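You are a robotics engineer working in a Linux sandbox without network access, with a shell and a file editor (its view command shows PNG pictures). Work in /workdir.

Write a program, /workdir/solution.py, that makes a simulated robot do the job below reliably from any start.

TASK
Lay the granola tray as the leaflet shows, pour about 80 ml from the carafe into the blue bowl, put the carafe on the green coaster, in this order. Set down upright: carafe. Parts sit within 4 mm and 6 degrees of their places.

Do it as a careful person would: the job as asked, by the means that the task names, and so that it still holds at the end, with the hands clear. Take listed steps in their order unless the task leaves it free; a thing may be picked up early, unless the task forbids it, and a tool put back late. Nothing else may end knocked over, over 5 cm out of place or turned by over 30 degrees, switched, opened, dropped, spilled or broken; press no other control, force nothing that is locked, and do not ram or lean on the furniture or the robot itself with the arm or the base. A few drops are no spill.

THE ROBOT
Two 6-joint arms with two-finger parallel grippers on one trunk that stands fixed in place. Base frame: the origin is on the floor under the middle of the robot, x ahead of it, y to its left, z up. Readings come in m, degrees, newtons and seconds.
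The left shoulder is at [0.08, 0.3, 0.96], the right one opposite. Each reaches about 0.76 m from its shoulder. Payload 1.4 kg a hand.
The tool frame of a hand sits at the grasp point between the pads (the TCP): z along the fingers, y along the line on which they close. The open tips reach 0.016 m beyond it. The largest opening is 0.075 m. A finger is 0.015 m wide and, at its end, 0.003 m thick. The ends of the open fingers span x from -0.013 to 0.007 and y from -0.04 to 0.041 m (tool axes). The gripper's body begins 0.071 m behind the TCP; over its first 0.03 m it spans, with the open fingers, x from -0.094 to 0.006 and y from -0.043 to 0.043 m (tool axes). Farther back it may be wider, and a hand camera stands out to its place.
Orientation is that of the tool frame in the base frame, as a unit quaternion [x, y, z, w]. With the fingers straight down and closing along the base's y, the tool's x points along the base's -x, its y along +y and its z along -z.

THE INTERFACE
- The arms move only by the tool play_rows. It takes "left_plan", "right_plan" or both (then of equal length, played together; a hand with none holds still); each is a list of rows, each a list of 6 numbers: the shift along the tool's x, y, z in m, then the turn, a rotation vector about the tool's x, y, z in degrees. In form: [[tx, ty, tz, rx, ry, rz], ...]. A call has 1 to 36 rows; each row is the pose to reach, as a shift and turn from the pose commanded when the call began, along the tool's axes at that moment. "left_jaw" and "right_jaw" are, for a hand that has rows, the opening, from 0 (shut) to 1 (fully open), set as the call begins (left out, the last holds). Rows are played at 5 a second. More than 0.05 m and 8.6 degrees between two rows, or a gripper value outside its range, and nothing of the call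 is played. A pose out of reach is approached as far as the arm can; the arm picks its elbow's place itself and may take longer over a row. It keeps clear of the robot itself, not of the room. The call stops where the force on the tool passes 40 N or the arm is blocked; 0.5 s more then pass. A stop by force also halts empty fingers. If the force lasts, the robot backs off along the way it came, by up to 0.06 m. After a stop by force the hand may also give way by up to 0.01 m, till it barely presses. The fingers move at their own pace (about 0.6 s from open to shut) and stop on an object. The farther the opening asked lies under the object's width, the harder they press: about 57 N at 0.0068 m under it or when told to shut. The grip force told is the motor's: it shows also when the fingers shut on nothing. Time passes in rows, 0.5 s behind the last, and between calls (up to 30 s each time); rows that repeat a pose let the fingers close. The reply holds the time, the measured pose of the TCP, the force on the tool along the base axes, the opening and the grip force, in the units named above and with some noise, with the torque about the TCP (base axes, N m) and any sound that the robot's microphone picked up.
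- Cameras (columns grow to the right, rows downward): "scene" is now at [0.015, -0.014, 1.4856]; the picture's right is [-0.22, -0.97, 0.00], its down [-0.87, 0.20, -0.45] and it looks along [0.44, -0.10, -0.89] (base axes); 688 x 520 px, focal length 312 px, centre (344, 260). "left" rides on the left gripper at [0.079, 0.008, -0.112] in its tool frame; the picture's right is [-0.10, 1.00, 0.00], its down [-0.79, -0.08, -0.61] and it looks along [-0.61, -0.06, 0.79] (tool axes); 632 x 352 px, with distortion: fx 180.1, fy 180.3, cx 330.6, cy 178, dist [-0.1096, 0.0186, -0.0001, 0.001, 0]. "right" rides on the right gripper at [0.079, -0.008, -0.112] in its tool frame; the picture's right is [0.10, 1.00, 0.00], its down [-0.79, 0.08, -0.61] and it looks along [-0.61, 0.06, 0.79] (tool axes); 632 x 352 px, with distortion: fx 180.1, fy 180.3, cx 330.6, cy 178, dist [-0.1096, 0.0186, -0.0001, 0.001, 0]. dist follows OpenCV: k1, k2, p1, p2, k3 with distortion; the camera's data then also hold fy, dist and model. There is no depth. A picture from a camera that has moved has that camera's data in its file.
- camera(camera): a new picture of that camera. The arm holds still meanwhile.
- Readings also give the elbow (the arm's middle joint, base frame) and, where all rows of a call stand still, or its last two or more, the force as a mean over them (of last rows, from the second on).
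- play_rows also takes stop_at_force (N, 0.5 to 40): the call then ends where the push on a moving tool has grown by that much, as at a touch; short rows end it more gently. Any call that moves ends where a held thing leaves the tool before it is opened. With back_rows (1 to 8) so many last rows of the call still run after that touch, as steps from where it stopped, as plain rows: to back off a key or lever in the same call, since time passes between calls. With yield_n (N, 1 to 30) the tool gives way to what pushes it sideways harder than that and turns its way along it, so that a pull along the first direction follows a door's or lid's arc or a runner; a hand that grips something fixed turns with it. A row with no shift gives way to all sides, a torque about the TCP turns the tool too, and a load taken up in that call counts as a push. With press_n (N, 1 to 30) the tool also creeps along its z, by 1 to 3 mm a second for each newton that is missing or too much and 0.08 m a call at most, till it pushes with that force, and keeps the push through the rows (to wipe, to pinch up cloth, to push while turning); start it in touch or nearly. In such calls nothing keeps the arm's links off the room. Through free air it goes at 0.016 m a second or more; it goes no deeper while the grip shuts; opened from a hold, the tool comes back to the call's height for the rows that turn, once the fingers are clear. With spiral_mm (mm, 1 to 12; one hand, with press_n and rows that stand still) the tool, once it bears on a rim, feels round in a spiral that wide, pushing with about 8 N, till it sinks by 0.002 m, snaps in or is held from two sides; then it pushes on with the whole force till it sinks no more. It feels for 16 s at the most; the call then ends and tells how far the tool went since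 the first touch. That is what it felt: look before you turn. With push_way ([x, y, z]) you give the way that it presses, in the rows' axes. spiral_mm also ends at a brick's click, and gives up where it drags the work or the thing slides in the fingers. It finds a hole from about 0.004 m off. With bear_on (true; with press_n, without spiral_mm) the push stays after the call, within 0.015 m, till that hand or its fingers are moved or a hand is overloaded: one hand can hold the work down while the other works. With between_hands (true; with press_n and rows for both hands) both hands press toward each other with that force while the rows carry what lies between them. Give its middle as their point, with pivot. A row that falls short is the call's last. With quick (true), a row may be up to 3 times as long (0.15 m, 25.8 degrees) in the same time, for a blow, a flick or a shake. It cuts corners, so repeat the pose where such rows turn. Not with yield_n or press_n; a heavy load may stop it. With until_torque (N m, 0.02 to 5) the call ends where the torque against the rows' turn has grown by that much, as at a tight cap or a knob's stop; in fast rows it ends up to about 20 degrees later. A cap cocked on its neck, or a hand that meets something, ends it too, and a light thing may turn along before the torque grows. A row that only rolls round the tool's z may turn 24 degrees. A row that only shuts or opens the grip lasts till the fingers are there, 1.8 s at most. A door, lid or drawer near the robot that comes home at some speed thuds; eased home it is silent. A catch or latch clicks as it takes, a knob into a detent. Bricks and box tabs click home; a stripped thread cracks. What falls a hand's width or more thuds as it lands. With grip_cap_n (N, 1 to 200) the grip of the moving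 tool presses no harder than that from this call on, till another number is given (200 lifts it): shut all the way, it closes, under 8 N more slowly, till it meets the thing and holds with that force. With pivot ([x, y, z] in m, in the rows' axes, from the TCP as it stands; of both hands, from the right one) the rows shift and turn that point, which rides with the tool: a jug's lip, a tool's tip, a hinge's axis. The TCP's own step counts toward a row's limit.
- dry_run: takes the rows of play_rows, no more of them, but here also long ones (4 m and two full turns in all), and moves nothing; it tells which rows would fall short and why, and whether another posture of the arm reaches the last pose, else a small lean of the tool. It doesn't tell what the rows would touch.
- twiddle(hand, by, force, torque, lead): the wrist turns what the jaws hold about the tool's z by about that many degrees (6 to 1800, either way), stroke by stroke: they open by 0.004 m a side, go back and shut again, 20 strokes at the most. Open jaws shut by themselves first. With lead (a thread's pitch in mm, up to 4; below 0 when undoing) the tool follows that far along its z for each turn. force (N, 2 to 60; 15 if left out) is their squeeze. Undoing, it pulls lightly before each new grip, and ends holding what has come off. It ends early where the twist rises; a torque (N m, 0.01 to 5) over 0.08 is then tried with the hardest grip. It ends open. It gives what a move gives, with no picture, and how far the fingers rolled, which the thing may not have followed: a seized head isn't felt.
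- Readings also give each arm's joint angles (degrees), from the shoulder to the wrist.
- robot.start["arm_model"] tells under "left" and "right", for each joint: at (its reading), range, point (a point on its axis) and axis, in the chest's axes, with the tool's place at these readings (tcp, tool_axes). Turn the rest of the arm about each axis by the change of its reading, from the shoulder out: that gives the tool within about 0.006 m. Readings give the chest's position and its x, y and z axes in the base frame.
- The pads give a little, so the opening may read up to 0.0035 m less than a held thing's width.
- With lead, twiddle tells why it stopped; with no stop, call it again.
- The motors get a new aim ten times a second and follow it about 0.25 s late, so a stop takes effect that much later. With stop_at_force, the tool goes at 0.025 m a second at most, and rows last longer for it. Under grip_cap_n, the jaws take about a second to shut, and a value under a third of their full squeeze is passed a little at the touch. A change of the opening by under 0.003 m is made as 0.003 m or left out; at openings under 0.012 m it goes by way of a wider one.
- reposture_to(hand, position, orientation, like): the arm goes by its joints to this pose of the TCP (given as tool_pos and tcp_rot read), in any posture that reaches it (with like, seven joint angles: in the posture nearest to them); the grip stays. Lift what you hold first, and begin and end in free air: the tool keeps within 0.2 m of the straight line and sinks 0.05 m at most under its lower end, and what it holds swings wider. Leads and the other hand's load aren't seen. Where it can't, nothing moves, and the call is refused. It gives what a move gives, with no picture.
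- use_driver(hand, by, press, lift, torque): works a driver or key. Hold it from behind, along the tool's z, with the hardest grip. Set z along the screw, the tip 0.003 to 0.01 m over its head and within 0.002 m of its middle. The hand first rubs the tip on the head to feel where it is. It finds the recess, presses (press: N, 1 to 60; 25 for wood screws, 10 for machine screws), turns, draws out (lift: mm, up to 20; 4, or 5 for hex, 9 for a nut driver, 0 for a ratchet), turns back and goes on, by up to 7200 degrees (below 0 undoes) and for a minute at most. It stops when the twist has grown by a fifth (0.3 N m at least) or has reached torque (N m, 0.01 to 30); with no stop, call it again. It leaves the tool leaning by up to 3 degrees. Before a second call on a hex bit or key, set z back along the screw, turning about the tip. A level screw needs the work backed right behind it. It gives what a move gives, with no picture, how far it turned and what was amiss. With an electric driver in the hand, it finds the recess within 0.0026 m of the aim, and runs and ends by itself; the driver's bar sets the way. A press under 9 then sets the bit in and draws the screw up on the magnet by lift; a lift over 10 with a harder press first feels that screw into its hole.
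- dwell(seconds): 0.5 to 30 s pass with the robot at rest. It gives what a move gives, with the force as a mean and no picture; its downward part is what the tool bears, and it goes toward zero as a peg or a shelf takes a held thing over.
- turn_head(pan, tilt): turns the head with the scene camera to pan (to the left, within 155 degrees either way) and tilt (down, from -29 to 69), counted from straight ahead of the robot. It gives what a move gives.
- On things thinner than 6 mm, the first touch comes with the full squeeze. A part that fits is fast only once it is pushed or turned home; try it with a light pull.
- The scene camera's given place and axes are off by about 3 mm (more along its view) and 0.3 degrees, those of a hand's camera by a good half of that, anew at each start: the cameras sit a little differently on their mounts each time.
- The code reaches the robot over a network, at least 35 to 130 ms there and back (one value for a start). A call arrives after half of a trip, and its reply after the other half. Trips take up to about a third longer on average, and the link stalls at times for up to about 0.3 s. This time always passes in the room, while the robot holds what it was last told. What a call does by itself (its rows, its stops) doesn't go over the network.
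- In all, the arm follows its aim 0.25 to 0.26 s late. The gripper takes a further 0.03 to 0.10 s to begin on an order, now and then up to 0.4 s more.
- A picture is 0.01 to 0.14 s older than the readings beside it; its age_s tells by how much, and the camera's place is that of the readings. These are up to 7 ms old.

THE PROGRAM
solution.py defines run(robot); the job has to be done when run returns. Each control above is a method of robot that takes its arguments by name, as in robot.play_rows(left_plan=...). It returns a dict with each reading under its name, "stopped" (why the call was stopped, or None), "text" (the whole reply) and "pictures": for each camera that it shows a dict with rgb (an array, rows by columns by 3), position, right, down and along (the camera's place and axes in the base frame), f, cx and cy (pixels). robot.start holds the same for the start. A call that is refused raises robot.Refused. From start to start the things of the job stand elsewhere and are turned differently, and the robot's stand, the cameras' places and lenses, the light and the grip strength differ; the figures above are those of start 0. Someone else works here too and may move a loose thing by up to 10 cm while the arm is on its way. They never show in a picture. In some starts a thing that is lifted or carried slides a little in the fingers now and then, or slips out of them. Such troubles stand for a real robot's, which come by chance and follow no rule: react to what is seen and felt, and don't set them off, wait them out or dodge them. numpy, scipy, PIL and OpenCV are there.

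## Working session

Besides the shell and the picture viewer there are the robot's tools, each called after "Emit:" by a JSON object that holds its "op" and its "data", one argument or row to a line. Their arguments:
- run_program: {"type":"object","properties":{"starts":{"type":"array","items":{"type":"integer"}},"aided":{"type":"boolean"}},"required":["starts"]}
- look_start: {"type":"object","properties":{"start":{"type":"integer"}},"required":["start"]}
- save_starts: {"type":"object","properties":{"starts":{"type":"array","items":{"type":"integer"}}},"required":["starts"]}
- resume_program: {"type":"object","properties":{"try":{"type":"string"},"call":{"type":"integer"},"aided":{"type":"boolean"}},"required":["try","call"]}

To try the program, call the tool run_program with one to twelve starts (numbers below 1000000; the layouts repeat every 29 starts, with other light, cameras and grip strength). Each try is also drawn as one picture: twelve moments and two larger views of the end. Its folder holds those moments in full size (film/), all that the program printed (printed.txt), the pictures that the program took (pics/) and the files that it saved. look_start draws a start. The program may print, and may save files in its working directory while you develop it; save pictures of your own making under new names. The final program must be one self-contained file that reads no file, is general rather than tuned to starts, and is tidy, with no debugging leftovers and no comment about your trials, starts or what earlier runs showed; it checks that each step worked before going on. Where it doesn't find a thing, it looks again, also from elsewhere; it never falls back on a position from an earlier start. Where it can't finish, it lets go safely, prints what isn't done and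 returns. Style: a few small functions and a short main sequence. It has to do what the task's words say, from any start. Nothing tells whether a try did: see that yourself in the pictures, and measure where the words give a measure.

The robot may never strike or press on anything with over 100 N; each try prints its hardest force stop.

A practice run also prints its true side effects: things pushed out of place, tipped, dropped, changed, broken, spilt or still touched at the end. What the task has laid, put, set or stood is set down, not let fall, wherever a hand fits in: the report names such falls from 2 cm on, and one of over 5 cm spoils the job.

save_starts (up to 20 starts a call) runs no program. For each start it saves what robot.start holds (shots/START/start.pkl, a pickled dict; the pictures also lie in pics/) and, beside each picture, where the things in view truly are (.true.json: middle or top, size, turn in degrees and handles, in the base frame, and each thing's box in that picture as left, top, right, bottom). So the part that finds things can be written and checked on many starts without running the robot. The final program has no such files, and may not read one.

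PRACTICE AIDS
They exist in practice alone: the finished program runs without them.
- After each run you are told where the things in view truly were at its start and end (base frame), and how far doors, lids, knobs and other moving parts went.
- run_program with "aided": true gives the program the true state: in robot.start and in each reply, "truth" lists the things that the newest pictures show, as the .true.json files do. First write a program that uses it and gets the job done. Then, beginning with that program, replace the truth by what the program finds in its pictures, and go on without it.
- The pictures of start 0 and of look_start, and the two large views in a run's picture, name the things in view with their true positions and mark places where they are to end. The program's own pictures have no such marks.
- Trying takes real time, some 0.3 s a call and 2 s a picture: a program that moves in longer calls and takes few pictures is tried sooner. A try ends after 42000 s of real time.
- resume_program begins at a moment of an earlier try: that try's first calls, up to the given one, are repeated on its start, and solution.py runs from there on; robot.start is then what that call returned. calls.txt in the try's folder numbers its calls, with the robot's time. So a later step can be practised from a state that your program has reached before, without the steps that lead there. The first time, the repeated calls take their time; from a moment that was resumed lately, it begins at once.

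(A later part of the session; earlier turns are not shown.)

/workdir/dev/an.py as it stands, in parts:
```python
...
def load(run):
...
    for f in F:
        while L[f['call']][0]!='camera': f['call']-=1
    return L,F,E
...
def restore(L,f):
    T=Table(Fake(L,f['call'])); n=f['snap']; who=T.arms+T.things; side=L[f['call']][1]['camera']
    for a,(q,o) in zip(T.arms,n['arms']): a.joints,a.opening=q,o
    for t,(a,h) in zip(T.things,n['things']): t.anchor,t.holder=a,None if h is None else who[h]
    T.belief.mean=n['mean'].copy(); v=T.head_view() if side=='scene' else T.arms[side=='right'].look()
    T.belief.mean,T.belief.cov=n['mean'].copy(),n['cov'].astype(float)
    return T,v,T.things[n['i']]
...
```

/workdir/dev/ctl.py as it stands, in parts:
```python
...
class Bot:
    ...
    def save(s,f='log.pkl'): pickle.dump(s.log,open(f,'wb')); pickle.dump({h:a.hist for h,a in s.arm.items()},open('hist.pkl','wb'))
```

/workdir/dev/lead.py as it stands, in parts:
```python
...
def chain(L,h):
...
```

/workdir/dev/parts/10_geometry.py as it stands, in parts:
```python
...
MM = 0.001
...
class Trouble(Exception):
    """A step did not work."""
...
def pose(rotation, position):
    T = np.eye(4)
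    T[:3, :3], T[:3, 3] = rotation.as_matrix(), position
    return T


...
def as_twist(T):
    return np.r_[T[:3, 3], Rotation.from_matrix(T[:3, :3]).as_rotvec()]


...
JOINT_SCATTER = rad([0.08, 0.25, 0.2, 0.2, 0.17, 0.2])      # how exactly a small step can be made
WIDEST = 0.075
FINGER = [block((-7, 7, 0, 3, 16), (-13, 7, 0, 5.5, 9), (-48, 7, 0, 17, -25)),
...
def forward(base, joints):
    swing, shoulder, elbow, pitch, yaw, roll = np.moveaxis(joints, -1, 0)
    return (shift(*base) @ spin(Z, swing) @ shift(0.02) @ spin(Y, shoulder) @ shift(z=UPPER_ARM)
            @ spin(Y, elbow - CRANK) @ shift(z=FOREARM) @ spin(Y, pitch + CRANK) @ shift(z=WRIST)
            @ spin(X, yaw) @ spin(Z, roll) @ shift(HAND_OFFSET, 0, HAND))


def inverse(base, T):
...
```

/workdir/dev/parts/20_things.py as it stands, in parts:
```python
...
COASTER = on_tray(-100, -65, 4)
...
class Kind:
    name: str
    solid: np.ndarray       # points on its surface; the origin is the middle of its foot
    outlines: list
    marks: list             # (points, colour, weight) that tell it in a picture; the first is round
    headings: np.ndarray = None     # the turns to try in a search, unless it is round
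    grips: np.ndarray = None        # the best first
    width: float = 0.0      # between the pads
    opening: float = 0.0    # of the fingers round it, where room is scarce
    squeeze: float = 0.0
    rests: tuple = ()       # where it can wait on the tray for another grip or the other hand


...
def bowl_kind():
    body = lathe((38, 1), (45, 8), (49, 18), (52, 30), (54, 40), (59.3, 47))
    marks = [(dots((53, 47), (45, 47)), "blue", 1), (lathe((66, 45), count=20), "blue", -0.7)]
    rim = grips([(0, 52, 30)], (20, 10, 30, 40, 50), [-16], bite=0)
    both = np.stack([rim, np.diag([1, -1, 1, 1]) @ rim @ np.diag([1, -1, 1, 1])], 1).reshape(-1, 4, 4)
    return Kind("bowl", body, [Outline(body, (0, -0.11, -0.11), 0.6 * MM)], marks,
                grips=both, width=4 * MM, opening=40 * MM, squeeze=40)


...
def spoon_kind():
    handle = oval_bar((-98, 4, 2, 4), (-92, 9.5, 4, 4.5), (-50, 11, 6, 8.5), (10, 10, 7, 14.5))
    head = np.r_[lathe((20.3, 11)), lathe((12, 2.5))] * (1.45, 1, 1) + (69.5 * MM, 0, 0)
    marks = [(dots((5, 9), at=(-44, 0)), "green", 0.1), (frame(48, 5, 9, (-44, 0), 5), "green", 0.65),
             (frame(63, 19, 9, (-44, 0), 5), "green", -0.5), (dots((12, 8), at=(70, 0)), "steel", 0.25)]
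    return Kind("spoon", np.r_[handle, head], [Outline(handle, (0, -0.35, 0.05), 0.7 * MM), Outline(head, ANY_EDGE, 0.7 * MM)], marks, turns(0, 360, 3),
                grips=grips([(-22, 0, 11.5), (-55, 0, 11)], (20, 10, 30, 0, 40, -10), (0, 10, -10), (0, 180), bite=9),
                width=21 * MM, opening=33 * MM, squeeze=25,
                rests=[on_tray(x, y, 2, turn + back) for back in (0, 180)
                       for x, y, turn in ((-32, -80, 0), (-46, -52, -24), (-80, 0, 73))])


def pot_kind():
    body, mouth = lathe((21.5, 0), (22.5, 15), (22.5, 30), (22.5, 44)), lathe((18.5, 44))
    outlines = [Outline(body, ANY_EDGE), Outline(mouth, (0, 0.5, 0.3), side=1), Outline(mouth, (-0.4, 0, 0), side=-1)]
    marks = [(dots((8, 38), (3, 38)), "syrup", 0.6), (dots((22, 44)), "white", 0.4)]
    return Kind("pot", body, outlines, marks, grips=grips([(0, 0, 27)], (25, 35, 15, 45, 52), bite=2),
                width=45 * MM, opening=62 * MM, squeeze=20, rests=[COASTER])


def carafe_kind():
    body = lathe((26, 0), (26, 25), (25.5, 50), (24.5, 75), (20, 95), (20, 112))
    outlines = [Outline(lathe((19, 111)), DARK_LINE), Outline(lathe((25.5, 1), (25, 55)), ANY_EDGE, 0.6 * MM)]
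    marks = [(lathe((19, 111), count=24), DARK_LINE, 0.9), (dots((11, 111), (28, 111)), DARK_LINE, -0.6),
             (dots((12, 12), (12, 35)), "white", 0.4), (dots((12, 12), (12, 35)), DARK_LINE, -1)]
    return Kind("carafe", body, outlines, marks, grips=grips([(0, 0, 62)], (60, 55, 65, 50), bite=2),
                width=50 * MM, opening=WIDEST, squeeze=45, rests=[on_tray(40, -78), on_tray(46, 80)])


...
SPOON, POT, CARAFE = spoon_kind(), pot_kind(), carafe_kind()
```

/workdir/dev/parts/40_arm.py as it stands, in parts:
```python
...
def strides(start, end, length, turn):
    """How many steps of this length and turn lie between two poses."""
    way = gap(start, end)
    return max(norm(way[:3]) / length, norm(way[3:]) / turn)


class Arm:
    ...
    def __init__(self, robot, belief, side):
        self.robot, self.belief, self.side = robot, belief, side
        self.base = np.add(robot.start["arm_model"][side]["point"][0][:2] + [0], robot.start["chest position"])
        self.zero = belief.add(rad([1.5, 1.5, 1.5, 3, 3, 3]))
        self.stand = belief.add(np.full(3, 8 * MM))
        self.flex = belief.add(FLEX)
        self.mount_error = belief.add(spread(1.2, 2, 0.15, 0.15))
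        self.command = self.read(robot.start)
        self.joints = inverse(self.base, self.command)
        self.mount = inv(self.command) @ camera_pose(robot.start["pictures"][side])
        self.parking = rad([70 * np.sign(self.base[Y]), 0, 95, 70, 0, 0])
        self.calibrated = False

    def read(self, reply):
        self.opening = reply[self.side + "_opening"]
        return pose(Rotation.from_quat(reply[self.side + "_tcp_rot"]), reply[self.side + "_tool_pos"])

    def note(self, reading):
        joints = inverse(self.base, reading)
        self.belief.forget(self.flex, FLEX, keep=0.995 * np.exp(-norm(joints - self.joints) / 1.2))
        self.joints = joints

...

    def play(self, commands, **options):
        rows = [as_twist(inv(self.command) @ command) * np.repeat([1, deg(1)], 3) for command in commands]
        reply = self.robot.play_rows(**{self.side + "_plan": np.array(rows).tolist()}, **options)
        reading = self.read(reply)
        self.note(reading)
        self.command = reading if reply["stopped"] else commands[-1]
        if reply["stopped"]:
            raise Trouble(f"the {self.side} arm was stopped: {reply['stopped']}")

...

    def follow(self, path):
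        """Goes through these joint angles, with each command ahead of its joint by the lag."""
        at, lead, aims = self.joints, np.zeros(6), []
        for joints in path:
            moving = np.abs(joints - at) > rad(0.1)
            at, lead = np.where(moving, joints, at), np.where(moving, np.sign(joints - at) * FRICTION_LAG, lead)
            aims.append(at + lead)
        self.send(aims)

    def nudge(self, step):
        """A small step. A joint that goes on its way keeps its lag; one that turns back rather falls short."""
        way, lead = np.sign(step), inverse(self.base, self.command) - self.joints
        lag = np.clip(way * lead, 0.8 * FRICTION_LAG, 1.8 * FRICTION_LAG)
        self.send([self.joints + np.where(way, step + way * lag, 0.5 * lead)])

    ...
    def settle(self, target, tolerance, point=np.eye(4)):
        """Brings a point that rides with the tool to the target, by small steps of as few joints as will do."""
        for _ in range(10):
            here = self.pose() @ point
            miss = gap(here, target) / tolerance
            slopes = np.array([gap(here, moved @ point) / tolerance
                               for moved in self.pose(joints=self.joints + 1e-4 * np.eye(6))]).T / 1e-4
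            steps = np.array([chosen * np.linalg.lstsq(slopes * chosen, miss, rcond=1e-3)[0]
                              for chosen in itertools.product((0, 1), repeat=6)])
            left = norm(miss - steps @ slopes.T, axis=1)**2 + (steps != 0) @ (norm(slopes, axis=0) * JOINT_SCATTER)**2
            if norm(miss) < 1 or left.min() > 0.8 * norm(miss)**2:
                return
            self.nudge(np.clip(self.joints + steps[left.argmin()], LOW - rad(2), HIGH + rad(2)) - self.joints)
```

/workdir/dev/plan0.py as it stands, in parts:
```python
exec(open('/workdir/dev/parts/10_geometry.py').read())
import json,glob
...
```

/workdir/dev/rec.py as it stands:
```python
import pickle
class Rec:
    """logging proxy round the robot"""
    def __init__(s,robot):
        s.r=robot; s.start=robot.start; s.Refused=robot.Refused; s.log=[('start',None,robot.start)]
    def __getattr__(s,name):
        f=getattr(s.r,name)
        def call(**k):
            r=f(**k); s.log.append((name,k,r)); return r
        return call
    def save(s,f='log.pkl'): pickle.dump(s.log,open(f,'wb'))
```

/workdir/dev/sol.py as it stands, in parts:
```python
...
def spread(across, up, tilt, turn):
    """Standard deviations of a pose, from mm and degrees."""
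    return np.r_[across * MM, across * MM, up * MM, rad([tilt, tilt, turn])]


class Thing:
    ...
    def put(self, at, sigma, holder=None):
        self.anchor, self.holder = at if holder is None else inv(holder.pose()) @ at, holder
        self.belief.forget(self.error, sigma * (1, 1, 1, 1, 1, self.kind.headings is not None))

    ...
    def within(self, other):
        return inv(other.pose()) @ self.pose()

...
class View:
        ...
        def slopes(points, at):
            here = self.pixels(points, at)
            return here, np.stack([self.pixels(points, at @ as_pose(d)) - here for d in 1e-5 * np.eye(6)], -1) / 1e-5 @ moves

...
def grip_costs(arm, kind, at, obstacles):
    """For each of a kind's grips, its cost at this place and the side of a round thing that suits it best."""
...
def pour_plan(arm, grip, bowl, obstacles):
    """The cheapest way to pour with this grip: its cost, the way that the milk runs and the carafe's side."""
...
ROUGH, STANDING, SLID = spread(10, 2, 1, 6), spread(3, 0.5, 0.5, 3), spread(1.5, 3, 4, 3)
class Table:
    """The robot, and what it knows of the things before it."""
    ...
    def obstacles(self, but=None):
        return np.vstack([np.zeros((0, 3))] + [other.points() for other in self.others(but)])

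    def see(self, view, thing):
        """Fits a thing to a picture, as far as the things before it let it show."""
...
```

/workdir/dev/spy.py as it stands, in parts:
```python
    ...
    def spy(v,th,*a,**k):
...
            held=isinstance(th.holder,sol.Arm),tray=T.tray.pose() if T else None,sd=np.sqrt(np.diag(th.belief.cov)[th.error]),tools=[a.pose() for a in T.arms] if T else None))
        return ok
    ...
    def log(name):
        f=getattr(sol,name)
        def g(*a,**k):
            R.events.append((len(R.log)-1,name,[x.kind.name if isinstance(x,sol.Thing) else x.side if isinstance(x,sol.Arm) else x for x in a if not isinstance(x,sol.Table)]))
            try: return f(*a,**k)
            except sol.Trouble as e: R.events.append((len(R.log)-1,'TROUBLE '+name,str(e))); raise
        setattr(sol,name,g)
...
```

```bash
cd /workdir; cat dev/parts/60_table.py dev/parts/70_handle.py; cat solution.py; cat dev/spy.py
```

```text
# ---------------------------------------------------------------- the table

ROUGH, STANDING, SLID = spread(10, 2, 1, 6), spread(3, 0.5, 0.5, 3), spread(1.5, 3, 4, 3)


class Table:
    """The robot, and what it knows of the things before it."""

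    def __init__(self, robot):
        self.robot, self.belief = robot, Belief()
        self.arms = [Arm(robot, self.belief, side) for side in ("left", "right")]
        self.head_error = self.belief.add(spread(3, 5, 0.3, 0.3))
        self.things = [Thing(self.belief, kind) for kind in (TRAY, LEAFLET, BOWL, *[CLUSTER] * 3, SPOON, POT, CARAFE)]
        self.tray, self.leaflet, self.bowl, *self.clusters, self.spoon, self.pot, self.carafe = self.things

    def others(self, thing=None):
        return [other for other in self.things if other is not thing and other.anchor is not None]

    def obstacles(self, but=None):
        return np.vstack([np.zeros((0, 3))] + [other.points() for other in self.others(but)])

    def see(self, view, thing):
        """Fits a thing to a picture, as far as the things before it let it show."""
        eye = view.pose()[:3, 3]
        nearer = [other for other in self.others(thing) if other.kind.grips is not None and
                  (thing is self.tray or other.distance(eye) < thing.distance(eye))]
        hidden = view.covered([outline for other in nearer for outline in other.pieces()])
        if thing.kind is CLUSTER and thing.distance(self.bowl.pose()[:3, 3]) < 50 * MM:
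            wall = view.covered(self.bowl.pieces()) & ~view.covered([carry(self.bowl.pose(), lathe((57, 48)))])
            hidden = wall | view.covered([other.points() for other in nearer if other is not self.bowl])
        return view.without(hidden).fit(thing)

    def spot(self, view, thing, *doubts):
        """Fits a thing where it is believed to be, and failing that with more and more doubt."""
        for doubt in (None, *doubts):
            if doubt is not None:
                thing.loosen(doubt)
            if self.see(view, thing):
                return True
        return False

    def head_view(self, pan=0, tilt=62):
        self.robot.turn_head(pan=pan, tilt=tilt)
        picture = self.robot.camera(camera="scene")["pictures"]["scene"]
        return View(picture, self.belief, lambda state: camera_pose(picture) @ as_pose(state[self.head_error]),
                    self.head_error)

    def travel(self, arm, tool):
        arm.glide(*route(arm, tool, gripper(arm.opening), self.obstacles()), pace=35 * MM)

    def park(self, arm):
        if norm(arm.joints - arm.parking) > rad(12):
            if arm.pose()[Z, 3] < TABLE + 0.1:
                arm.move(hover(arm.pose()))
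            self.travel(arm, arm.pose(joints=arm.parking))

    def take_turn(self, arm):
        """Gets the other arm out of the way. An arm's first turn begins with three looks at the tray."""
        for other in self.arms:
            if other is not arm:
                self.park(other)
        if arm.calibrated:
            return
        middle = self.tray.pose()[:3, 3]
        way = np.arctan2(*(middle - arm.base)[1::-1])
        for lean, turn, height in ((15, 0, 210), (35, 35, 150), (15, -35, 150)):
            tool = shift(*middle) @ spin(Z, way + rad(turn)) @ grips([(-110, 0, height)], [lean])[0]
            self.travel(arm, arm.pose(joints=np.clip(arm.joints_for(tool), LOW + rad(15), HIGH - rad(15))))
            if not self.see(arm.look(), self.tray):
                raise Trouble(f"the {arm.side} hand does not see the tray")
        arm.calibrated = True


def seek(table, view, cast, thing):
    """Searches a picture for a thing, near its last place if it has one."""
    kind = thing.kind
    spots = area(0.15, 0.95, -0.8, 0.7, TABLE if kind.grips is None else START_HEIGHT)
    allowed = np.ones(spots.shape[:2], bool)
    near = thing if thing.anchor is not None else table.bowl if kind is CLUSTER else None
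    if near is not None:
        allowed &= norm(spots - near.pose()[:3, 3], axis=2) < 0.3
    if kind.grips is not None:
        x, y, _ = np.moveaxis(carry(inv(table.leaflet.pose()), spots), -1, 0)
        allowed &= (x < -0.02) | (np.abs(y) > 0.3)
        x, y, _ = np.moveaxis(carry(inv(table.tray.pose()), spots), -1, 0)
        spots[(np.abs(x) < 0.15) & (np.abs(y) < 0.115), Z] = TABLE + FLOOR + 2 * MM
    for other in table.others(thing):
        if other.kind is kind:
            allowed &= norm(spots - other.pose()[:3, 3], axis=2) > 22 * MM
    found = search(view, kind, cast, spots, allowed)
    if not found:
        return False
    thing.put(found[0][1], spread(12, 0, 0, 4) if kind.grips is None else ROUGH)
    if kind.outlines:
        table.see(view, thing)
    return True


def survey(table):
    """Finds all that is not yet on the tray."""
    for arm in table.arms:
        table.park(arm)
    view = table.head_view()
    cast = np.median(view.sample(view.tone, view.pixels(area(0.25, 0.75, -0.7, 0.55, TABLE))), (0, 1))
    for thing in table.things:
        if thing.holder is not None or thing.anchor is not None and thing.kind.grips is None and (thing is table.leaflet or table.see(view, thing)):
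            continue
        if not seek(table, view, cast, thing):
            raise Trouble(f"no {thing.kind.name} in sight")


# ---------------------------------------------------------------- handling

def pick(table, arm, thing, grip):
    kind = thing.kind
    table.take_turn(arm)
    arm.jaw(kind.opening + 10 * MM)
    table.travel(arm, hover(thing.pose() @ grip))
    for share in (0.5, 0, None):
        view = arm.look()
        table.see(view, table.tray)
        if not table.spot(view, thing, *[ROUGH] * (share == 0.5)):
            raise Trouble(f"the {kind.name} is not where it was")
        if share == 0:
            arm.jaw(kind.opening)
        if share is not None:
            arm.move(hover(thing.pose() @ grip, share))
        arm.settle(hover(thing.pose() @ grip, share or 0), spread(1.5, 2, 2.5, 2.5))
    arm.jaw(0, grip_cap_n=kind.squeeze)
    if abs(arm.opening - kind.width) > 7 * MM:
        raise Trouble(f"the fingers missed the {kind.name}")
    thing.loosen(spread(2, 0.5, 3, 4))
    table.see(arm.look(), thing)
    thing.put(thing.pose(), SLID, arm)
    arm.move(shift(z=25 * MM) @ arm.pose(), pace=12 * MM)
    check_hold(table, arm, thing)


def check_hold(table, arm, thing):
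    """Looks how the thing lies in the fingers and where the hand is over the tray."""
    view = arm.look()
    thing.loosen(SLID)
    if not table.spot(view, thing, 3 * SLID):
        raise Trouble(f"the {thing.kind.name} is no longer seen in the fingers")
    return table.see(view, table.tray)


def bring(table, arm, thing, at):
    held = thing.within(arm)
    pieces = gripper(arm.opening) + [carry(held, thing.kind.solid)]
    tool = at @ inv(held)
    tool[Z, 3] += lift_over(tool[None], pieces, table.obstacles(thing), 8 * MM)[0]
    arm.glide(*route(arm, tool, pieces, table.obstacles(thing), held), pace=18 * MM)


def set_down(table, arm, thing, place):
    target = lambda height: shift(z=height) @ table.tray.pose() @ place
    bring(table, arm, thing, target(30 * MM))
    if not check_hold(table, arm, thing):
        raise Trouble("the tray is not where it was")
    for height in (26 * MM, 9 * MM, -0.5 * MM):
        arm.move(target(height) @ inv(thing.within(arm)), pace=10 * MM)
        view = arm.look()
        table.see(view, table.tray)
        table.see(view, thing)
        arm.settle(target(height), spread(1, 2.5, 2, 1.2 if thing.kind is SPOON else 20), thing.within(arm))
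    release(arm, thing, table.tray)


def release(arm, thing, support):
    at = levelled(thing.pose(), thing.pose()[Z, 3])
    thing.put(at, spread(2, 1.5, 0.5, 3), support)
    arm.jaw(thing.kind.opening)
    arm.move(hover(arm.pose(), 0.5), pace=12 * MM)
    arm.move(hover(arm.pose(), 0.5))


def misfit(thing, goal):
    way = gap(goal, thing.pose())
    return max(norm(way[:2]) / (2.5 * MM), abs(way[5]) / rad(3) * (thing.kind.headings is not None))


def let_go(table, thing, origin):
    """After a trouble: puts back what a hand still holds, opens the hands and lifts them."""
    for arm in table.arms:
        if thing.holder is arm and abs(arm.opening - thing.kind.width) < 7 * MM and arm.opening > 1.5 * MM:
            bring(table, arm, thing, shift(z=20 * MM) @ origin)
            arm.move(origin @ inv(thing.within(arm)), pace=8 * MM)
        if arm.opening < thing.kind.opening - 3 * MM:
            arm.jaw(thing.kind.opening)
    thing.put(thing.pose(), ROUGH)


def shift_to(table, thing, goal):
    """One leg of a thing's way to its goal."""
    kind = thing.kind
    cost, arm, grip, target = first_leg(table.arms, kind, [thing.pose(), goal], table.obstacles(thing))
    if cost > 6:
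        rests = [table.tray.pose() @ rest for rest in kind.rests]
        cost, arm, grip, target = first_leg(table.arms, kind, [thing.pose(), *rests, goal], table.obstacles(thing))
    place = inv(table.tray.pose()) @ target
    pick(table, arm, thing, grip)
    set_down(table, arm, thing, place)
    view = arm.look()
    table.see(view, table.tray)
    if not table.see(view, thing):
        raise Trouble(f"the {kind.name} is not where it was set down")


def lay(table, thing, place):
    for _ in range(8):
        origin, goal = thing.pose(), table.tray.pose() @ place
        if misfit(thing, goal) < 1:
            return
        try:
            shift_to(table, thing, goal)
        except Trouble as trouble:
            print(f"{trouble}; looking again")
            let_go(table, thing, origin)
            survey(table)
    raise Trouble(f"the {thing.kind.name} is not in its place")


import sys; sys.path.insert(0,'/workdir/dev')
import importlib.util
spec=importlib.util.spec_from_file_location('mytrace','/workdir/dev/spy.py'); tr=importlib.util.module_from_spec(spec); spec.loader.exec_module(tr)
from sol import *
S=tr.sol
def main(robot):
    t=S.Table(robot); S.survey(t)
    S.lay(t,t.bowl,BOWL_PLACE)
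    for c,p in zip(t.clusters,sorted(CLUSTER_PLACES,key=lambda p:-norm((t.tray.pose()@p)[:2,3]-(0.06,0.1)))): S.lay(t,c,p)
    S.lay(t,t.spoon,SPOON_PLACE); S.lay(t,t.pot,POT_PLACE); S.lay(t,t.carafe,COASTER)
    S.survey(t)
def run(robot): tr.go(robot,main)
"""logging round the program: every call, every fit with the truth beside it"""
import sys,pickle,traceback; sys.path.insert(0,'/workdir/dev')
import numpy as np, sol
from rec import Rec
def snapshot(T,v,th):
    who=T.arms+T.things
    return dict(mean=T.belief.mean.copy(),cov=T.belief.cov.astype(np.float32),arms=[(a.joints.copy(),a.opening) for a in T.arms],
        things=[(t.anchor,None if t.holder is None else who.index(t.holder)) for t in T.things],i=T.things.index(th))
def wrap(robot):
    R=Rec(robot); R.fits=[]; R.events=[]
    fit=sol.View.fit
    def spy(v,th,*a,**k):
        sol.View.debug=None; before=th.pose(); T=R.table; snap=snapshot(T,v,th); ok=fit(v,th,*a,**k)
        R.fits.append(dict(snap=snap,call=max(i for i,x in enumerate(R.log) if x[0]=='camera'),name=th.kind.name,ok=ok,before=before,pose=th.pose(),cam=v.pose(),debug=sol.View.debug,
            held=isinstance(th.holder,sol.Arm),tray=T.tray.pose() if T else None,sd=np.sqrt(np.diag(th.belief.cov)[th.error]),tools=[a.pose() for a in T.arms] if T else None))
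        return ok
    sol.View.fit=spy
    init=sol.Table.__init__
    def made(s,*a,**k): init(s,*a,**k); R.table=s
    sol.Table.__init__=made
    def log(name):
        f=getattr(sol,name)
        def g(*a,**k):
            R.events.append((len(R.log)-1,name,[x.kind.name if isinstance(x,sol.Thing) else x.side if isinstance(x,sol.Arm) else x for x in a if not isinstance(x,sol.Table)]))
            try: return f(*a,**k)
            except sol.Trouble as e: R.events.append((len(R.log)-1,'TROUBLE '+name,str(e))); raise
        setattr(sol,name,g)
    settle=sol.Arm.settle
    def settled(a,target,tol,point=np.eye(4)):
        n=len(R.log); g0=sol.gap(a.pose()@point,target); settle(a,target,tol,point)
        R.events.append((len(R.log)-1,'settle',dict(n=len(R.log)-n,g0=g0,g1=sol.gap(a.pose()@point,target),tol=tol,side=a.side)))
    sol.Arm.settle=settled
    for n in ('survey','pick','set_down','release','lay'): log(n)
    return R
def go(robot,main):
    R=wrap(robot)
    try: main(R)
    except Exception: e=sys.exc_info(); print('EXC',repr(e[1]),[(f.name,f.lineno) for f in traceback.extract_tb(e[2]) if 'sol' in f.filename][-3:])
    finally:
        for n,k,r in R.log:
            if n not in ('camera','start'): r.pop('pictures',None)
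        R.save(); pickle.dump((R.fits,R.events),open('fits.pkl','wb'))
```

```bash
cd /workdir/dev; cat an.py rec.py lead.py util.py; ls ../runs; ls ../runs/014_start15 ../runs/014_start15/pics | head -40
```

```text
"""an.py RUN [name] [from to]: list the fits; an.py RUN show call[:name] ...: draw them"""
import sys,pickle,glob; sys.path.insert(0,'/workdir/dev')
from sol import *
import util as U
np.set_printoptions(precision=1,suppress=True,linewidth=200)
TN={'tray':'bamboo','bowl':'bowl','cluster':'cluster','spoon':'spoon','pot':'syrup','carafe':'carafe'}
KS={K.name:K for K in (TRAY,BOWL,CLUSTER,SPOON,POT,CARAFE,LEAFLET)}
def load(run):
    d=sorted(glob.glob(f'/workdir/runs/{run}*'))[-1]; L=pickle.load(open(d+'/log.pkl','rb')); F,E=pickle.load(open(d+'/fits.pkl','rb'))
    for f in F:
        while L[f['call']][0]!='camera': f['call']-=1
    return L,F,E
def mid(name,T): return (T@[0,0,{'tray':.01,'bowl':.024,'cluster':.0115,'spoon':.011,'pot':.022,'carafe':.056}[name],1])[:3]
def err(L,f):
    tr=L[f['call']][2].get('truth'); 
    if not tr: return None
    T0=[t for t in tr+L[0][2]['truth'] if 'bamboo' in t['name']][0]; T0=shift(*T0['centre'][:2],.74)@spin(Z,rad(T0['yaw']))
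    P=T0@inv(f['tray'])@f['pose'] if f['name']!='tray' else f['pose']; c=mid(f['name'],P); ts=[t for t in tr if TN[f['name']] in t['name'] and 'centre' in t]
    if not ts: return None
    t=min(ts,key=lambda t:norm(c-t['centre'])); return (c-t['centre'])*1e3,(deg(heading(P))-t['yaw']+180)%360-180,deg(slant(P)),t['tilt']
class Fake:
    def __init__(s,L,c): s.start=L[0][2]; s.r=L[c][2]
    def camera(s,camera): return s.r
    def turn_head(s,**k): pass
def restore(L,f):
    T=Table(Fake(L,f['call'])); n=f['snap']; who=T.arms+T.things; side=L[f['call']][1]['camera']
    for a,(q,o) in zip(T.arms,n['arms']): a.joints,a.opening=q,o
    for t,(a,h) in zip(T.things,n['things']): t.anchor,t.holder=a,None if h is None else who[h]
    T.belief.mean=n['mean'].copy(); v=T.head_view() if side=='scene' else T.arms[side=='right'].look()
    T.belief.mean,T.belief.cov=n['mean'].copy(),n['cov'].astype(float)
    return T,v,T.things[n['i']]
def refit(L,f):
    T,v,th=restore(L,f); View.debug=None; ok=T.see(v,th)
    return dict(f,ok=ok,pose=th.pose(),cam=v.pose(),tray=T.tray.pose(),debug=View.debug)
def picture(L,f,S=2,crop=True):
    p=list(L[f['call']][2]['pictures'].values())[0]; v=View(p,Belief(),lambda s:f['cam'],[]); im=U.big(p,S,0.75); K=KS[f['name']]
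    for T,col in ((f['before'],(0,0,255)),(f['pose'],(255,0,0))):
        uv=np.vstack([v.pixels(v.silhouette(carry(T,o.points),f['cam'])[0]) for o in K.outlines]); U.dots(im,uv,S,col,1)
    d=f['debug']
    if d: r=d['rows']; U.dots(im,r[d['good']>.3,5:7],S,(0,255,255),1); U.dots(im,r[(d['good']<=.3)&(r[:,7]>.3),5:7],S,(255,0,255),1)
    if crop and len(uv):
        c=(uv.min(0)+uv.max(0))/2; h=min(max(np.ptp(uv,axis=0).max()/2+20,40),200)*S
        im=cv2.resize(cv2.getRectSubPix(im,(int(2*h),int(2*h)),tuple((c+.5)*S)),(400,400),interpolation=cv2.INTER_AREA)
    cv2.putText(im,'%d %s %s'%(f['call'],f['name'],f['ok']),(5,20),0,.6,(255,255,255),2); return im
if __name__=='__main__':
    L,F,E=load(sys.argv[1]); a=sys.argv[2:]; again=lambda f:f
    if a and a[0]=='re': a=a[1:]; again=lambda f:refit(L,f)
    if a and a[0] in('show','full'):
        ims=[]; import os; os.system('rm -f /workdir/dev/a.png')
        for x in a[1:]:
            c,_,n=x.partition(':'); fs=[f for f in F if f['call']<=int(c) and (f['name']==n if n else f['name']!='tray')]
            ims+=[picture(L,again(fs[-1]),4,True) if a[0]=='show' else picture(L,again(fs[-1]),2,False)]
        cv2.imwrite('/workdir/dev/a.png',U.mont(ims,min(4,len(ims)) if a[0]=='show' else min(2,len(ims)),1 if a[0]=='show' or len(ims)==1 else .7)); sys.exit()
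    names=a[0].split(',') if a else TN; lo,hi=(int(a[1]),int(a[2])) if len(a)>2 else (0,9999); out=[]
    for f in F:
        if f['name'] in names and lo<=f['call']<=hi:
            f=again(f); d=f['debug']; e=err(L,f)
            out.append((f['call'],'%d %s%s %s %s'%(f['call'],f['name'][:4],'*'*f['held'],'%d/%d'%(d['good'].sum(),len(d['good'])) if d else '-','' if f['ok'] else 'FAIL')+(' %s'%e[0]+(' y%.1f'%e[1] if f['name'] in('tray','spoon') else '')+(' t%.0f/%.0f'%e[2:] if max(e[2:])>1 else '') if e and (f['name']!='tray' or f['call']<8) else '')))
    out+=[(c+.5,'== %s %s'%(n,[x for x in r if isinstance(x,str)] if not isinstance(r,str) else r)) for c,n,r in E if lo<=c<=hi and n not in('lay','settle') and (n[:7]!='TROUBLE' or n[8:] not in('lay',))]
    print(' | '.join(t for _,t in sorted(out,key=lambda x:x[0])).replace('| ==','\n=='))

def settles(E,lo=0,hi=9999):
    for c,n,r in E:
        if n=='settle' and lo<=c<=hi: print(c,r['side'][0],r['n'],np.r_[r['g0'][:3]*1e3,deg(r['g0'][3:])],'->',np.r_[r['g1'][:3]*1e3,deg(r['g1'][3:])])
import pickle
class Rec:
    """logging proxy round the robot"""
    def __init__(s,robot):
        s.r=robot; s.start=robot.start; s.Refused=robot.Refused; s.log=[('start',None,robot.start)]
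    def __getattr__(s,name):
        f=getattr(s.r,name)
        def call(**k):
            r=f(**k); s.log.append((name,k,r)); return r
        return call
    def save(s,f='log.pkl'): pickle.dump(s.log,open(f,'wb'))
from an import *
def chain(L,h):
    base=np.array([.06,.3 if h=='left' else -.3,.96]); rd=lambda r:pose(Rotation.from_quat(r[h+'_tcp_rot']),r[h+'_tool_pos']); C=rd(L[0][2]); q=inverse(base,C); out=[]
    for i,(n,k,r) in enumerate(L):
        if n=='reposture_to' and k['hand']==h: C=pose(Rotation.from_quat(k['orientation']),k['position']); q=inverse(base,rd(r))
        if n=='play_rows' and h+'_plan' in k:
            c0=inverse(base,C); row=np.array(k[h+'_plan'][-1]); C=C@as_pose(np.r_[row[:3],rad(row[3:])]); q1=inverse(base,rd(r))
            if r['stopped']: C=rd(r)
            out.append((i,deg(q),deg(q1),deg(c0),deg(inverse(base,C)))); q=q1
    return out
if __name__=='__main__':
    L,F,E=load(sys.argv[1])
    for i,q0,q1,c0,c1 in chain(L,sys.argv[2]):
        if int(sys.argv[3])<=i<=int(sys.argv[4]): print(i,'dc',(c1-c0),'dq',q1-q0,'lead',c1-q1)
import sys; sys.path.insert(0,'/workdir/dev')
from kin import *
from base import proj,projc,rays,pics
from mont import mont
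np.set_printoptions(precision=2,suppress=True,linewidth=200)
def truth_of(tr,name): return [t for t in tr if name in t['name']]
def tray_truth(tr):
    t=truth_of(tr,'bamboo')[0]; return shift(t['centre'][0],t['centre'][1],0.74)@spin(Z,rad(t['yaw']))
def circ(c,r,z,n=60):
    a=np.linspace(0,2*np.pi,n,endpoint=False); return np.c_[c[0]+r*np.cos(a),c[1]+r*np.sin(a),np.full(n,z)]
def seg(a,b,n=30): return np.linspace(a,b,n)
def rect(hx,hy,z,n=30):
    c=[(-hx,-hy,z),(hx,-hy,z),(hx,hy,z),(-hx,hy,z)]; return np.vstack([seg(c[i],c[(i+1)%4],n) for i in range(4)])
def app(T,P): return np.asarray(P)@T[:3,:3].T+T[:3,3]
def big(p,s=3,gamma=0.7): return cv2.resize((255*(p['rgb'][...,::-1]/255.)**gamma).astype(np.uint8),None,fx=s,fy=s,interpolation=cv2.INTER_CUBIC)
def dots(im,uv,s=3,col=(0,0,255),r=1):
    for u,v in uv:
        if np.isfinite(u) and abs(u)<3000 and abs(v)<3000: cv2.circle(im,(int(round((u+.5)*s*16-8)),int(round((v+.5)*s*16-8))),int(r*16),col,-1,cv2.LINE_AA,4)
def draw(im,p,C,P,s=3,col=(0,0,255),r=1):
    Xc=app(inv(C),P); Xc=Xc[Xc[:,2]>0.3*np.hypot(Xc[:,0],Xc[:,1])]; dots(im,projc(p,Xc),s,col,r)
def plane_view(p,C,o,ex,ey,xr,yr,S=6,gamma=.8,grid=10,gain=None):
    """picture resampled on the plane o + x ex + y ey (x, y in mm)"""
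    gx,gy=np.meshgrid(xr[0]+(np.arange(int((xr[1]-xr[0])*S))+.5)/S,yr[1]-(np.arange(int((yr[1]-yr[0])*S))+.5)/S)
    W=np.array(o)+gx[...,None]*1e-3*np.array(ex)+gy[...,None]*1e-3*np.array(ey)
    uv=proj(p,C,W).astype(np.float32); im=cv2.remap(p['rgb'][...,::-1].astype(np.float32),uv[...,0],uv[...,1],cv2.INTER_CUBIC).clip(0,255)
    if gain: lo,hi=np.percentile(im,gain); im=((im-lo)/(hi-lo)*255).clip(0,255)
    im=(255*(im/255)**gamma).astype(np.uint8)
    if grid:
      for x in range(int(np.ceil(xr[0]/grid))*grid,int(xr[1])+1,grid):
        for y in range(int(np.ceil(yr[0]/grid))*grid,int(yr[1])+1,grid):
            cv2.circle(im,(int((x-xr[0])*S),int((yr[1]-y)*S)),1,(0,0,255) if x==0 or y==0 else (255,0,0),-1)
    return im
def side_view(p,C,o,xr,yr,**k):
    d=np.array(o)-C[:3,3]; d[2]=0; d/=norm(d); return plane_view(p,C,o,np.cross(d,[0,0,1]),[0,0,1],xr,yr,**k)
003_start6
004_start0
005_start7
006_start2
006_start4
007_start10
008_start5
009_start0
009_start1
009_start11
009_start14
009_start18
009_start3
009_start6
009_start9
010_start14
011_start18
012_start18
013_start18
014_start15
../runs/014_start15:
calls.txt
film
film.png
fits.pkl
log.pkl
pics
printed.txt
solution.py

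../runs/014_start15/pics:
000_left.json
000_left.png
000_right.json
000_right.png
000_scene.json
000_scene.png
005_scene.json
005_scene.png
008_left.json
008_left.png
010_left.json
010_left.png
013_left.json
013_left.png
017_left.json
017_left.png
023_left.json
023_left.png
027_left.json
027_left.png
031_left.json
031_left.png
033_left.json
033_left.png
036_left.json
036_left.png
038_left.json
038_left.png
043_left.json
```

View /workdir/start0/pics/000_scene.png

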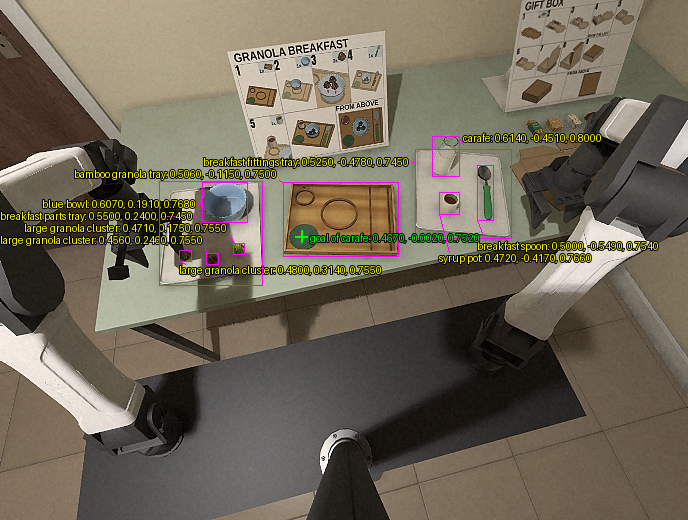

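```bash
cd /workdir/dev; cat ../runs/014_start15/printed.txt; python - <<'E'
from an import *
L,F,E=load('014')
for t in L[0][2]['truth']: print(t)
print([(c,n,[x for x in r if isinstance(x,str)]) for c,n,r in E if n not in('settle',)])
print(len(L)); print(L[-3][2]['text'][:1500])
E
sed -n '1,5p;370,385p' ../runs/014_start15/calls.txt | cut -c1-200
```

```text
{'name': 'blue bowl', 'centre': [0.504, 0.252, 0.768], 'size': [0.12, 0.118, 0.048], 'yaw': -88.0, 'tilt': 0, 'foot_top_z': [0.744, 0.792]}
{'name': 'breakfast spoon', 'centre': [0.423, -0.495, 0.754], 'size': [0.198, 0.041, 0.022], 'yaw': -23.0, 'tilt': 0, 'foot_top_z': [0.743, 0.766]}
{'name': 'syrup pot', 'centre': [0.404, -0.362, 0.766], 'size': [0.045, 0.045, 0.044], 'yaw': -113.0, 'tilt': 0, 'foot_top_z': [0.744, 0.788]}
{'name': 'large granola cluster', 'centre': [0.365, 0.362, 0.755], 'size': [0.029, 0.03, 0.023], 'yaw': -88.0, 'tilt': 0, 'foot_top_z': [0.744, 0.767]}
{'name': 'large granola cluster', 'centre': [0.348, 0.292, 0.755], 'size': [0.029, 0.03, 0.023], 'yaw': -38.0, 'tilt': 0, 'foot_top_z': [0.744, 0.767]}
{'name': 'large granola cluster', 'centre': [0.37, 0.223, 0.755], 'size': [0.029, 0.03, 0.023], 'yaw': 12.0, 'tilt': 0, 'foot_top_z': [0.744, 0.767]}
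{'name': 'bamboo granola tray', 'centre': [0.461, -0.057, 0.75], 'size': [0.3, 0.23, 0.02], 'yaw': -78.0, 'tilt': 0, 'foot_top_z': [0.74, 0.76]}
{'name': 'carafe', 'centre': [0.543, -0.405, 0.8], 'size': [0.052, 0.052, 0.112], 'yaw': -113.0, 'tilt': 0, 'foot_top_z': [0.744, 0.856]}
{'name': 'green coaster', 'top': [0.377, 0.028, 0.752], 'size': [0.072, 0.072], 'yaw': 102.0}
{'name': 'breakfast parts tray', 'centre': [0.442, 0.295, 0.745], 'size': [0.26, 0.3, 0.011], 'yaw': -88.0, 'tilt': 0, 'foot_top_z': [0.74, 0.751]}
{'name': 'breakfast fittings tray', 'centre': [0.453, -0.426, 0.745], 'size': [0.26, 0.3, 0.011], 'yaw': -113.0, 'tilt': 0, 'foot_top_z': [0.74, 0.751]}
{'name': 'breakfast leaflet', 'centre': [0.722, 0.003, 0.873], 'size': [0.42, 0.193, 0.265], 'yaw': -90.0, 'tilt': 0, 'foot_top_z': [0.74, 1.005]}
[(0, 'survey', []), (4, 'lay', ['bowl']), (4, 'pick', ['left', 'bowl']), (27, 'set_down', ['left', 'bowl']), (38, 'release', ['left', 'bowl', 'tray']), (42, 'lay', ['cluster']), (42, 'pick', ['left', 'cluster']), (61, 'set_down', ['left', 'cluster']), (75, 'release', ['left', 'cluster', 'tray']), (79, 'lay', ['cluster']), (79, 'pick', ['left', 'cluster']), (135, 'set_down', ['left', 'cluster']), (150, 'release', ['left', 'cluster', 'tray']), (154, 'lay', ['cluster']), (154, 'pick', ['left', 'cluster']), (176, 'set_down', ['left', 'cluster']), (191, 'release', ['left', 'cluster', 'tray']), (195, 'lay', ['spoon']), (195, 'pick', ['right', 'spoon']), (221, 'set_down', ['right', 'spoon']), (240, 'release', ['right', 'spoon', 'tray']), (244, 'lay', ['pot']), (244, 'pick', ['right', 'pot']), (290, 'set_down', ['right', 'pot']), (315, 'release', ['right', 'pot', 'tray']), (319, 'lay', ['carafe']), (319, 'pick', ['right', 'carafe']), (336, 'set_down', ['right', 'carafe']),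 (375, 'release', ['right', 'carafe', 'tray']), (379, 'pick', ['right', 'carafe']), (395, 'set_down', ['right', 'carafe']), (423, 'release', ['right', 'carafe', 'tray']), (427, 'survey', [])]
431
time_s: 554.7
left_tool_pos: [0.1567, 0.5738, 1.0171]
left_tcp_rot: [-0.576, 0.808, 0.074, 0.098]
left_ft_force: [0.0, -1.0, -0.1]
left_mean force: [-0.09, -0.02, -0.18]
left_torque: [0.02, -0.02, -0.01]
left_opening: 0.042
left_grip_force: 0.0
left_joint angles: [-70.3, 1.2, 0.0, 94.2, 70.6, 90.5, 0.5]
left_elbow: [0.069, 0.3239, 1.2241]
right_tool_pos: [0.1587, -0.5695, 1.0165]
right_tcp_rot: [0.569, 0.814, -0.07, 0.099]
right_ft_force: [-0.8, 3.0, -2.0]
right_mean force: [-0.63, 2.74, -1.98]
right_torque: [-0.06, 0.03, -0.04]
right_opening: 0.0744
right_grip_force: 0.1
right_joint angles: [-69.8, 0.5, 0.0, 94.9, 70.7, 90.1, 0.1]
right_elbow: [0.0682, -0.3209, 1.2241]
right joints allow a turn about the tool's z of: [120.0, -120.0]
chest position: [0.0001, 0.0002, 0.9601]
chest axes: [[1.0, 0.0, 0.0], [0.0, 1.0, 0.0], [0.0, 0.0, 1.0]]
head pan, tilt: [0.0, 62.0]
1 4.2 s play_rows
2 8.4 s play_rows
3 9.6 s turn_head
4 9.6 s camera
5 22.0 s play_rows
370 483.4 s play_rows
371 484.6 s play_rows
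372 485.8 s play_rows
373 486.9 s play_rows
374 488.1 s play_rows
375 489.3 s play_rows
376 490.6 s play_rows
377 492.8 s play_rows
378 494.5 s play_rows
379 494.6 s camera
380 496.0 s play_rows
381 497.6 s play_rows
382 497.6 s camera
383 499.5 s play_rows
384 500.6 s play_rows
385 501.8 s play_rows
```

View /workdir/dev/leaflet_top.png

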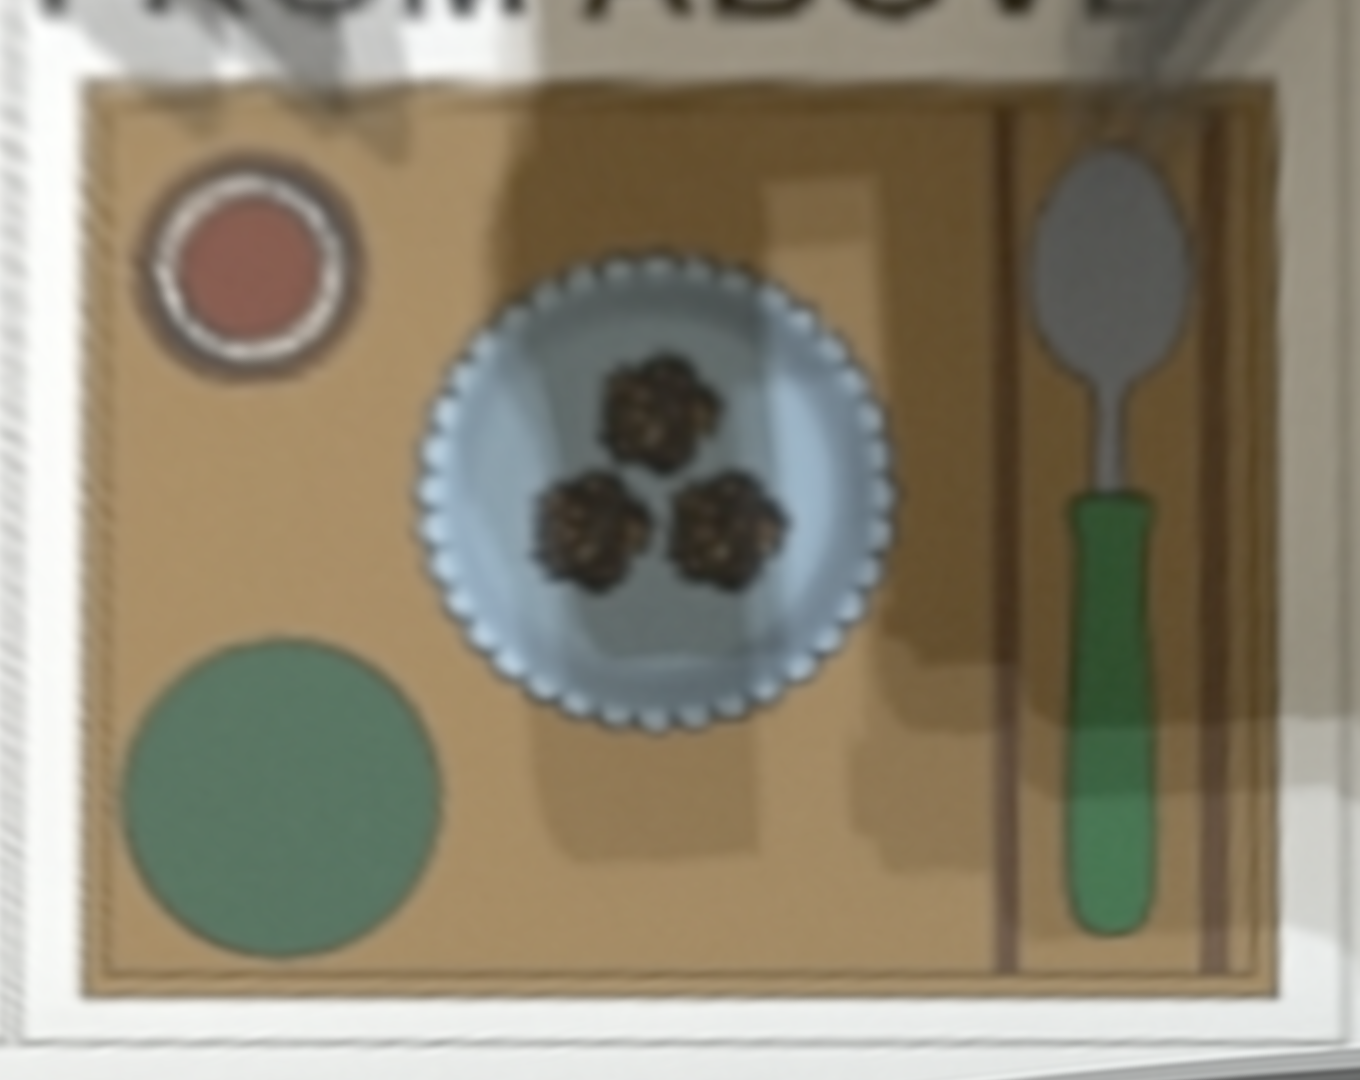

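```bash
cd /workdir/dev; python - <<'E'
import re
p='parts/40_arm.py'; s=open(p).read()
s=s.replace('''        self.joints = inverse(self.base, self.command)
        self.mount''','''        self.aim = self.joints = inverse(self.base, self.command)
        self.load = np.zeros(4)     # the middle of what is held, in the tool frame, times its weight
        self.mount''')
a=s.index('    def play(self'); b=s.index('    def follow(')
s=s[:a]+'''    def sag(self, joints):
        """How far the load bends each joint."""
        energy = (forward(self.base, joints + 1e-4 * np.eye(7, 6)) @ self.load)[:, Z]
        return (energy[:6] - energy[6]) / 1e-4 / STIFFNESS

    def play(self, aims, **options):
        commands = forward(self.base, np.array([aim + self.sag(aim) for aim in aims]))
        rows = [as_twist(inv(self.command) @ command) * np.repeat([1, deg(1)], 3) for command in commands]
        reply = self.robot.play_rows(**{self.side + "_plan": np.array(rows).tolist()}, **options)
        reading = self.read(reply)
        self.note(reading)
        self.command, self.aim = (reading, self.joints) if reply["stopped"] else (commands[-1], aims[-1])
        if reply["stopped"]:
            raise Trouble(f"the {self.side} arm was stopped: {reply['stopped']}")

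    def jaw(self, opening, **options):
        self.play([self.aim] * 3, **{self.side + "_jaw": min(opening / WIDEST, 1)}, **options)

    def bear(self, load):
        """Takes up a load, or leaves it to what it stands on."""
        self.load = load
        self.play([self.aim] * 2)

    def send(self, aims):
        """Commands these joint angles one after another, in rows that are short enough."""
        steps = [self.aim]
        for aim in aims:
            rows = strides(*forward(self.base, np.array([steps[-1], aim])), 42 * MM, rad(7.5))
            steps += list(np.linspace(steps[-1], aim, int(rows) + 2)[1:])
        steps = steps[1:] + steps[-1:] * 2
        for first in range(0, len(steps), 36):
            self.play(steps[first:first + 36])

'''+s[b:]
s=s.replace("way, lead = np.sign(step), inverse(self.base, self.command) - self.joints","way, lead = np.sign(step), self.aim - self.joints")
s=s.replace('''            left = norm(miss - steps @ slopes.T, axis=1)**2 + (steps != 0) @ (norm(slopes, axis=0) * JOINT_SCATTER)**2
''','''            scatter = np.hypot((steps != 0) * JOINT_SCATTER, 0.2 * steps) * norm(slopes, axis=0)
            left = norm(miss - steps @ slopes.T, axis=1)**2 + norm(scatter, axis=1)**2
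''')
open(p,'w').write(s)
p='parts/10_geometry.py'; s=open(p).read()
s=s.replace("WIDEST = 0.075","STIFFNESS = np.array([80, 80, 80, 10, 10, 10])              # N m per radian\nWIDEST = 0.075")
open(p,'w').write(s)
p='parts/20_things.py'; s=open(p).read()
s=s.replace("    squeeze: float = 0.0\n","    squeeze: float = 0.0    # N\n    weight: float = 0.0     # N\n")
s=s.replace("squeeze=40)","squeeze=40, weight=0.9)").replace("squeeze=25,","squeeze=25, weight=0.3,").replace("squeeze=20,","squeeze=20, weight=0.7,").replace("squeeze=45,","squeeze=45, weight=2.6,")
open(p,'w').write(s)
p='parts/70_handle.py'; s=open(p).read()
s=s.replace('''    thing.put(thing.pose(), SLID, arm)
''','''    thing.put(thing.pose(), SLID, arm)
    arm.bear(kind.weight * thing.within(arm) @ np.r_[kind.solid.mean(0), 1])
''')
s=s.replace('''    thing.put(at, spread(2, 1.5, 0.5, 3), support)
''','''    thing.put(at, spread(2, 1.5, 0.5, 3), support)
    arm.bear(np.zeros(4))
''')
s=s.replace("1.2 if thing.kind is SPOON else 20","1.2 if thing.kind is SPOON else 6")
open(p,'w').write(s)
p='spy.py'; s=open(p).read()
s=s.replace("def wrap(robot):",'''def freeze(T):
    who=T.arms+T.things
    return dict(mean=T.belief.mean.copy(),cov=T.belief.cov.copy(),arms=[{k:v for k,v in a.__dict__.items() if k not in('robot','belief')} for a in T.arms],
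        things=[(t.anchor,None if t.holder is None else who.index(t.holder)) for t in T.things],extra={k:v for k,v in T.__dict__.items() if isinstance(v,(float,int,np.ndarray))})
def thaw(R,run,call):
    """the table as it was at a checkpoint of an earlier run"""
    import glob; d=sorted(glob.glob(f'/workdir/runs/{run}*'))[-1]; start,marks=pickle.load(open(d+'/marks.pkl','rb')); n=marks[call]
    now=R.start; R.start=start; R.log[0]=('start',None,start); T=sol.Table(R); who=T.arms+T.things; T.belief.mean,T.belief.cov=n['mean'],n['cov']
    for a,s in zip(T.arms,n['arms']): a.__dict__.update(s)
    for t,(a,h) in zip(T.things,n['things']): t.anchor,t.holder=a,None if h is None else who[h]
    T.__dict__.update(n.get('extra',{})); R.offset=call; return T
def wrap(robot):''')
s=s.replace("R.fits=[]; R.events=[]","R.fits=[]; R.events=[]; R.marks={}; R.offset=0")
s=s.replace("        def g(*a,**k):\n","        def g(*a,**k):\n            import copy; R.marks[R.offset+len(R.log)-1]=copy.deepcopy(freeze(R.table))\n")
s=s.replace("R.save(); pickle","R.save(); pickle.dump((R.start,R.marks),open('marks.pkl','wb')); pickle")
open(p,'w').write(s)
E
./build.sh; python - <<'E'
import sys; sys.path.insert(0,'/workdir/dev')
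from lead import *
import spy
L,F,E=load('014')
f=[f for f in F if f['call']<=319][-1]; print(f['call'],f['name'],L[319][0])
T,v,th=restore(L,f); T.see(v,th)
for a in T.arms:
    c=[x for x in chain(L,a.side) if x[0]<=319][-1]; a.aim=rad(c[4]); a.command=forward(a.base,a.aim); a.calibrated=True
pickle.dump((L[0][2],{319:spy.freeze(T)}),open('/workdir/runs/014_start15/marks.pkl','wb'))
import time; t0=time.time()
ob=T.obstacles(T.carafe); a=T.arms[1]
print(grip_costs(a,CARAFE,T.carafe.pose(),ob)[0],grip_costs(a,CARAFE,T.tray.pose()@COASTER,ob)[0])
for g in CARAFE.grips: c,w,s=pour_plan(a,g,T.bowl.pose(),ob); print(c,deg(w),deg(s))
print(time.time()-t0)
E
```

```text
319 pot camera
[0.  0.1 0.3 0.4] [0.  0.1 0.3 0.4]
0.24832694310607514 110.0 14.999999999999998
0.42703960856464884 110.0 14.999999999999998
0.23767802973870855 100.0 14.999999999999998
0.8502035675437988 110.0 14.999999999999998
0.26244163513183594
```

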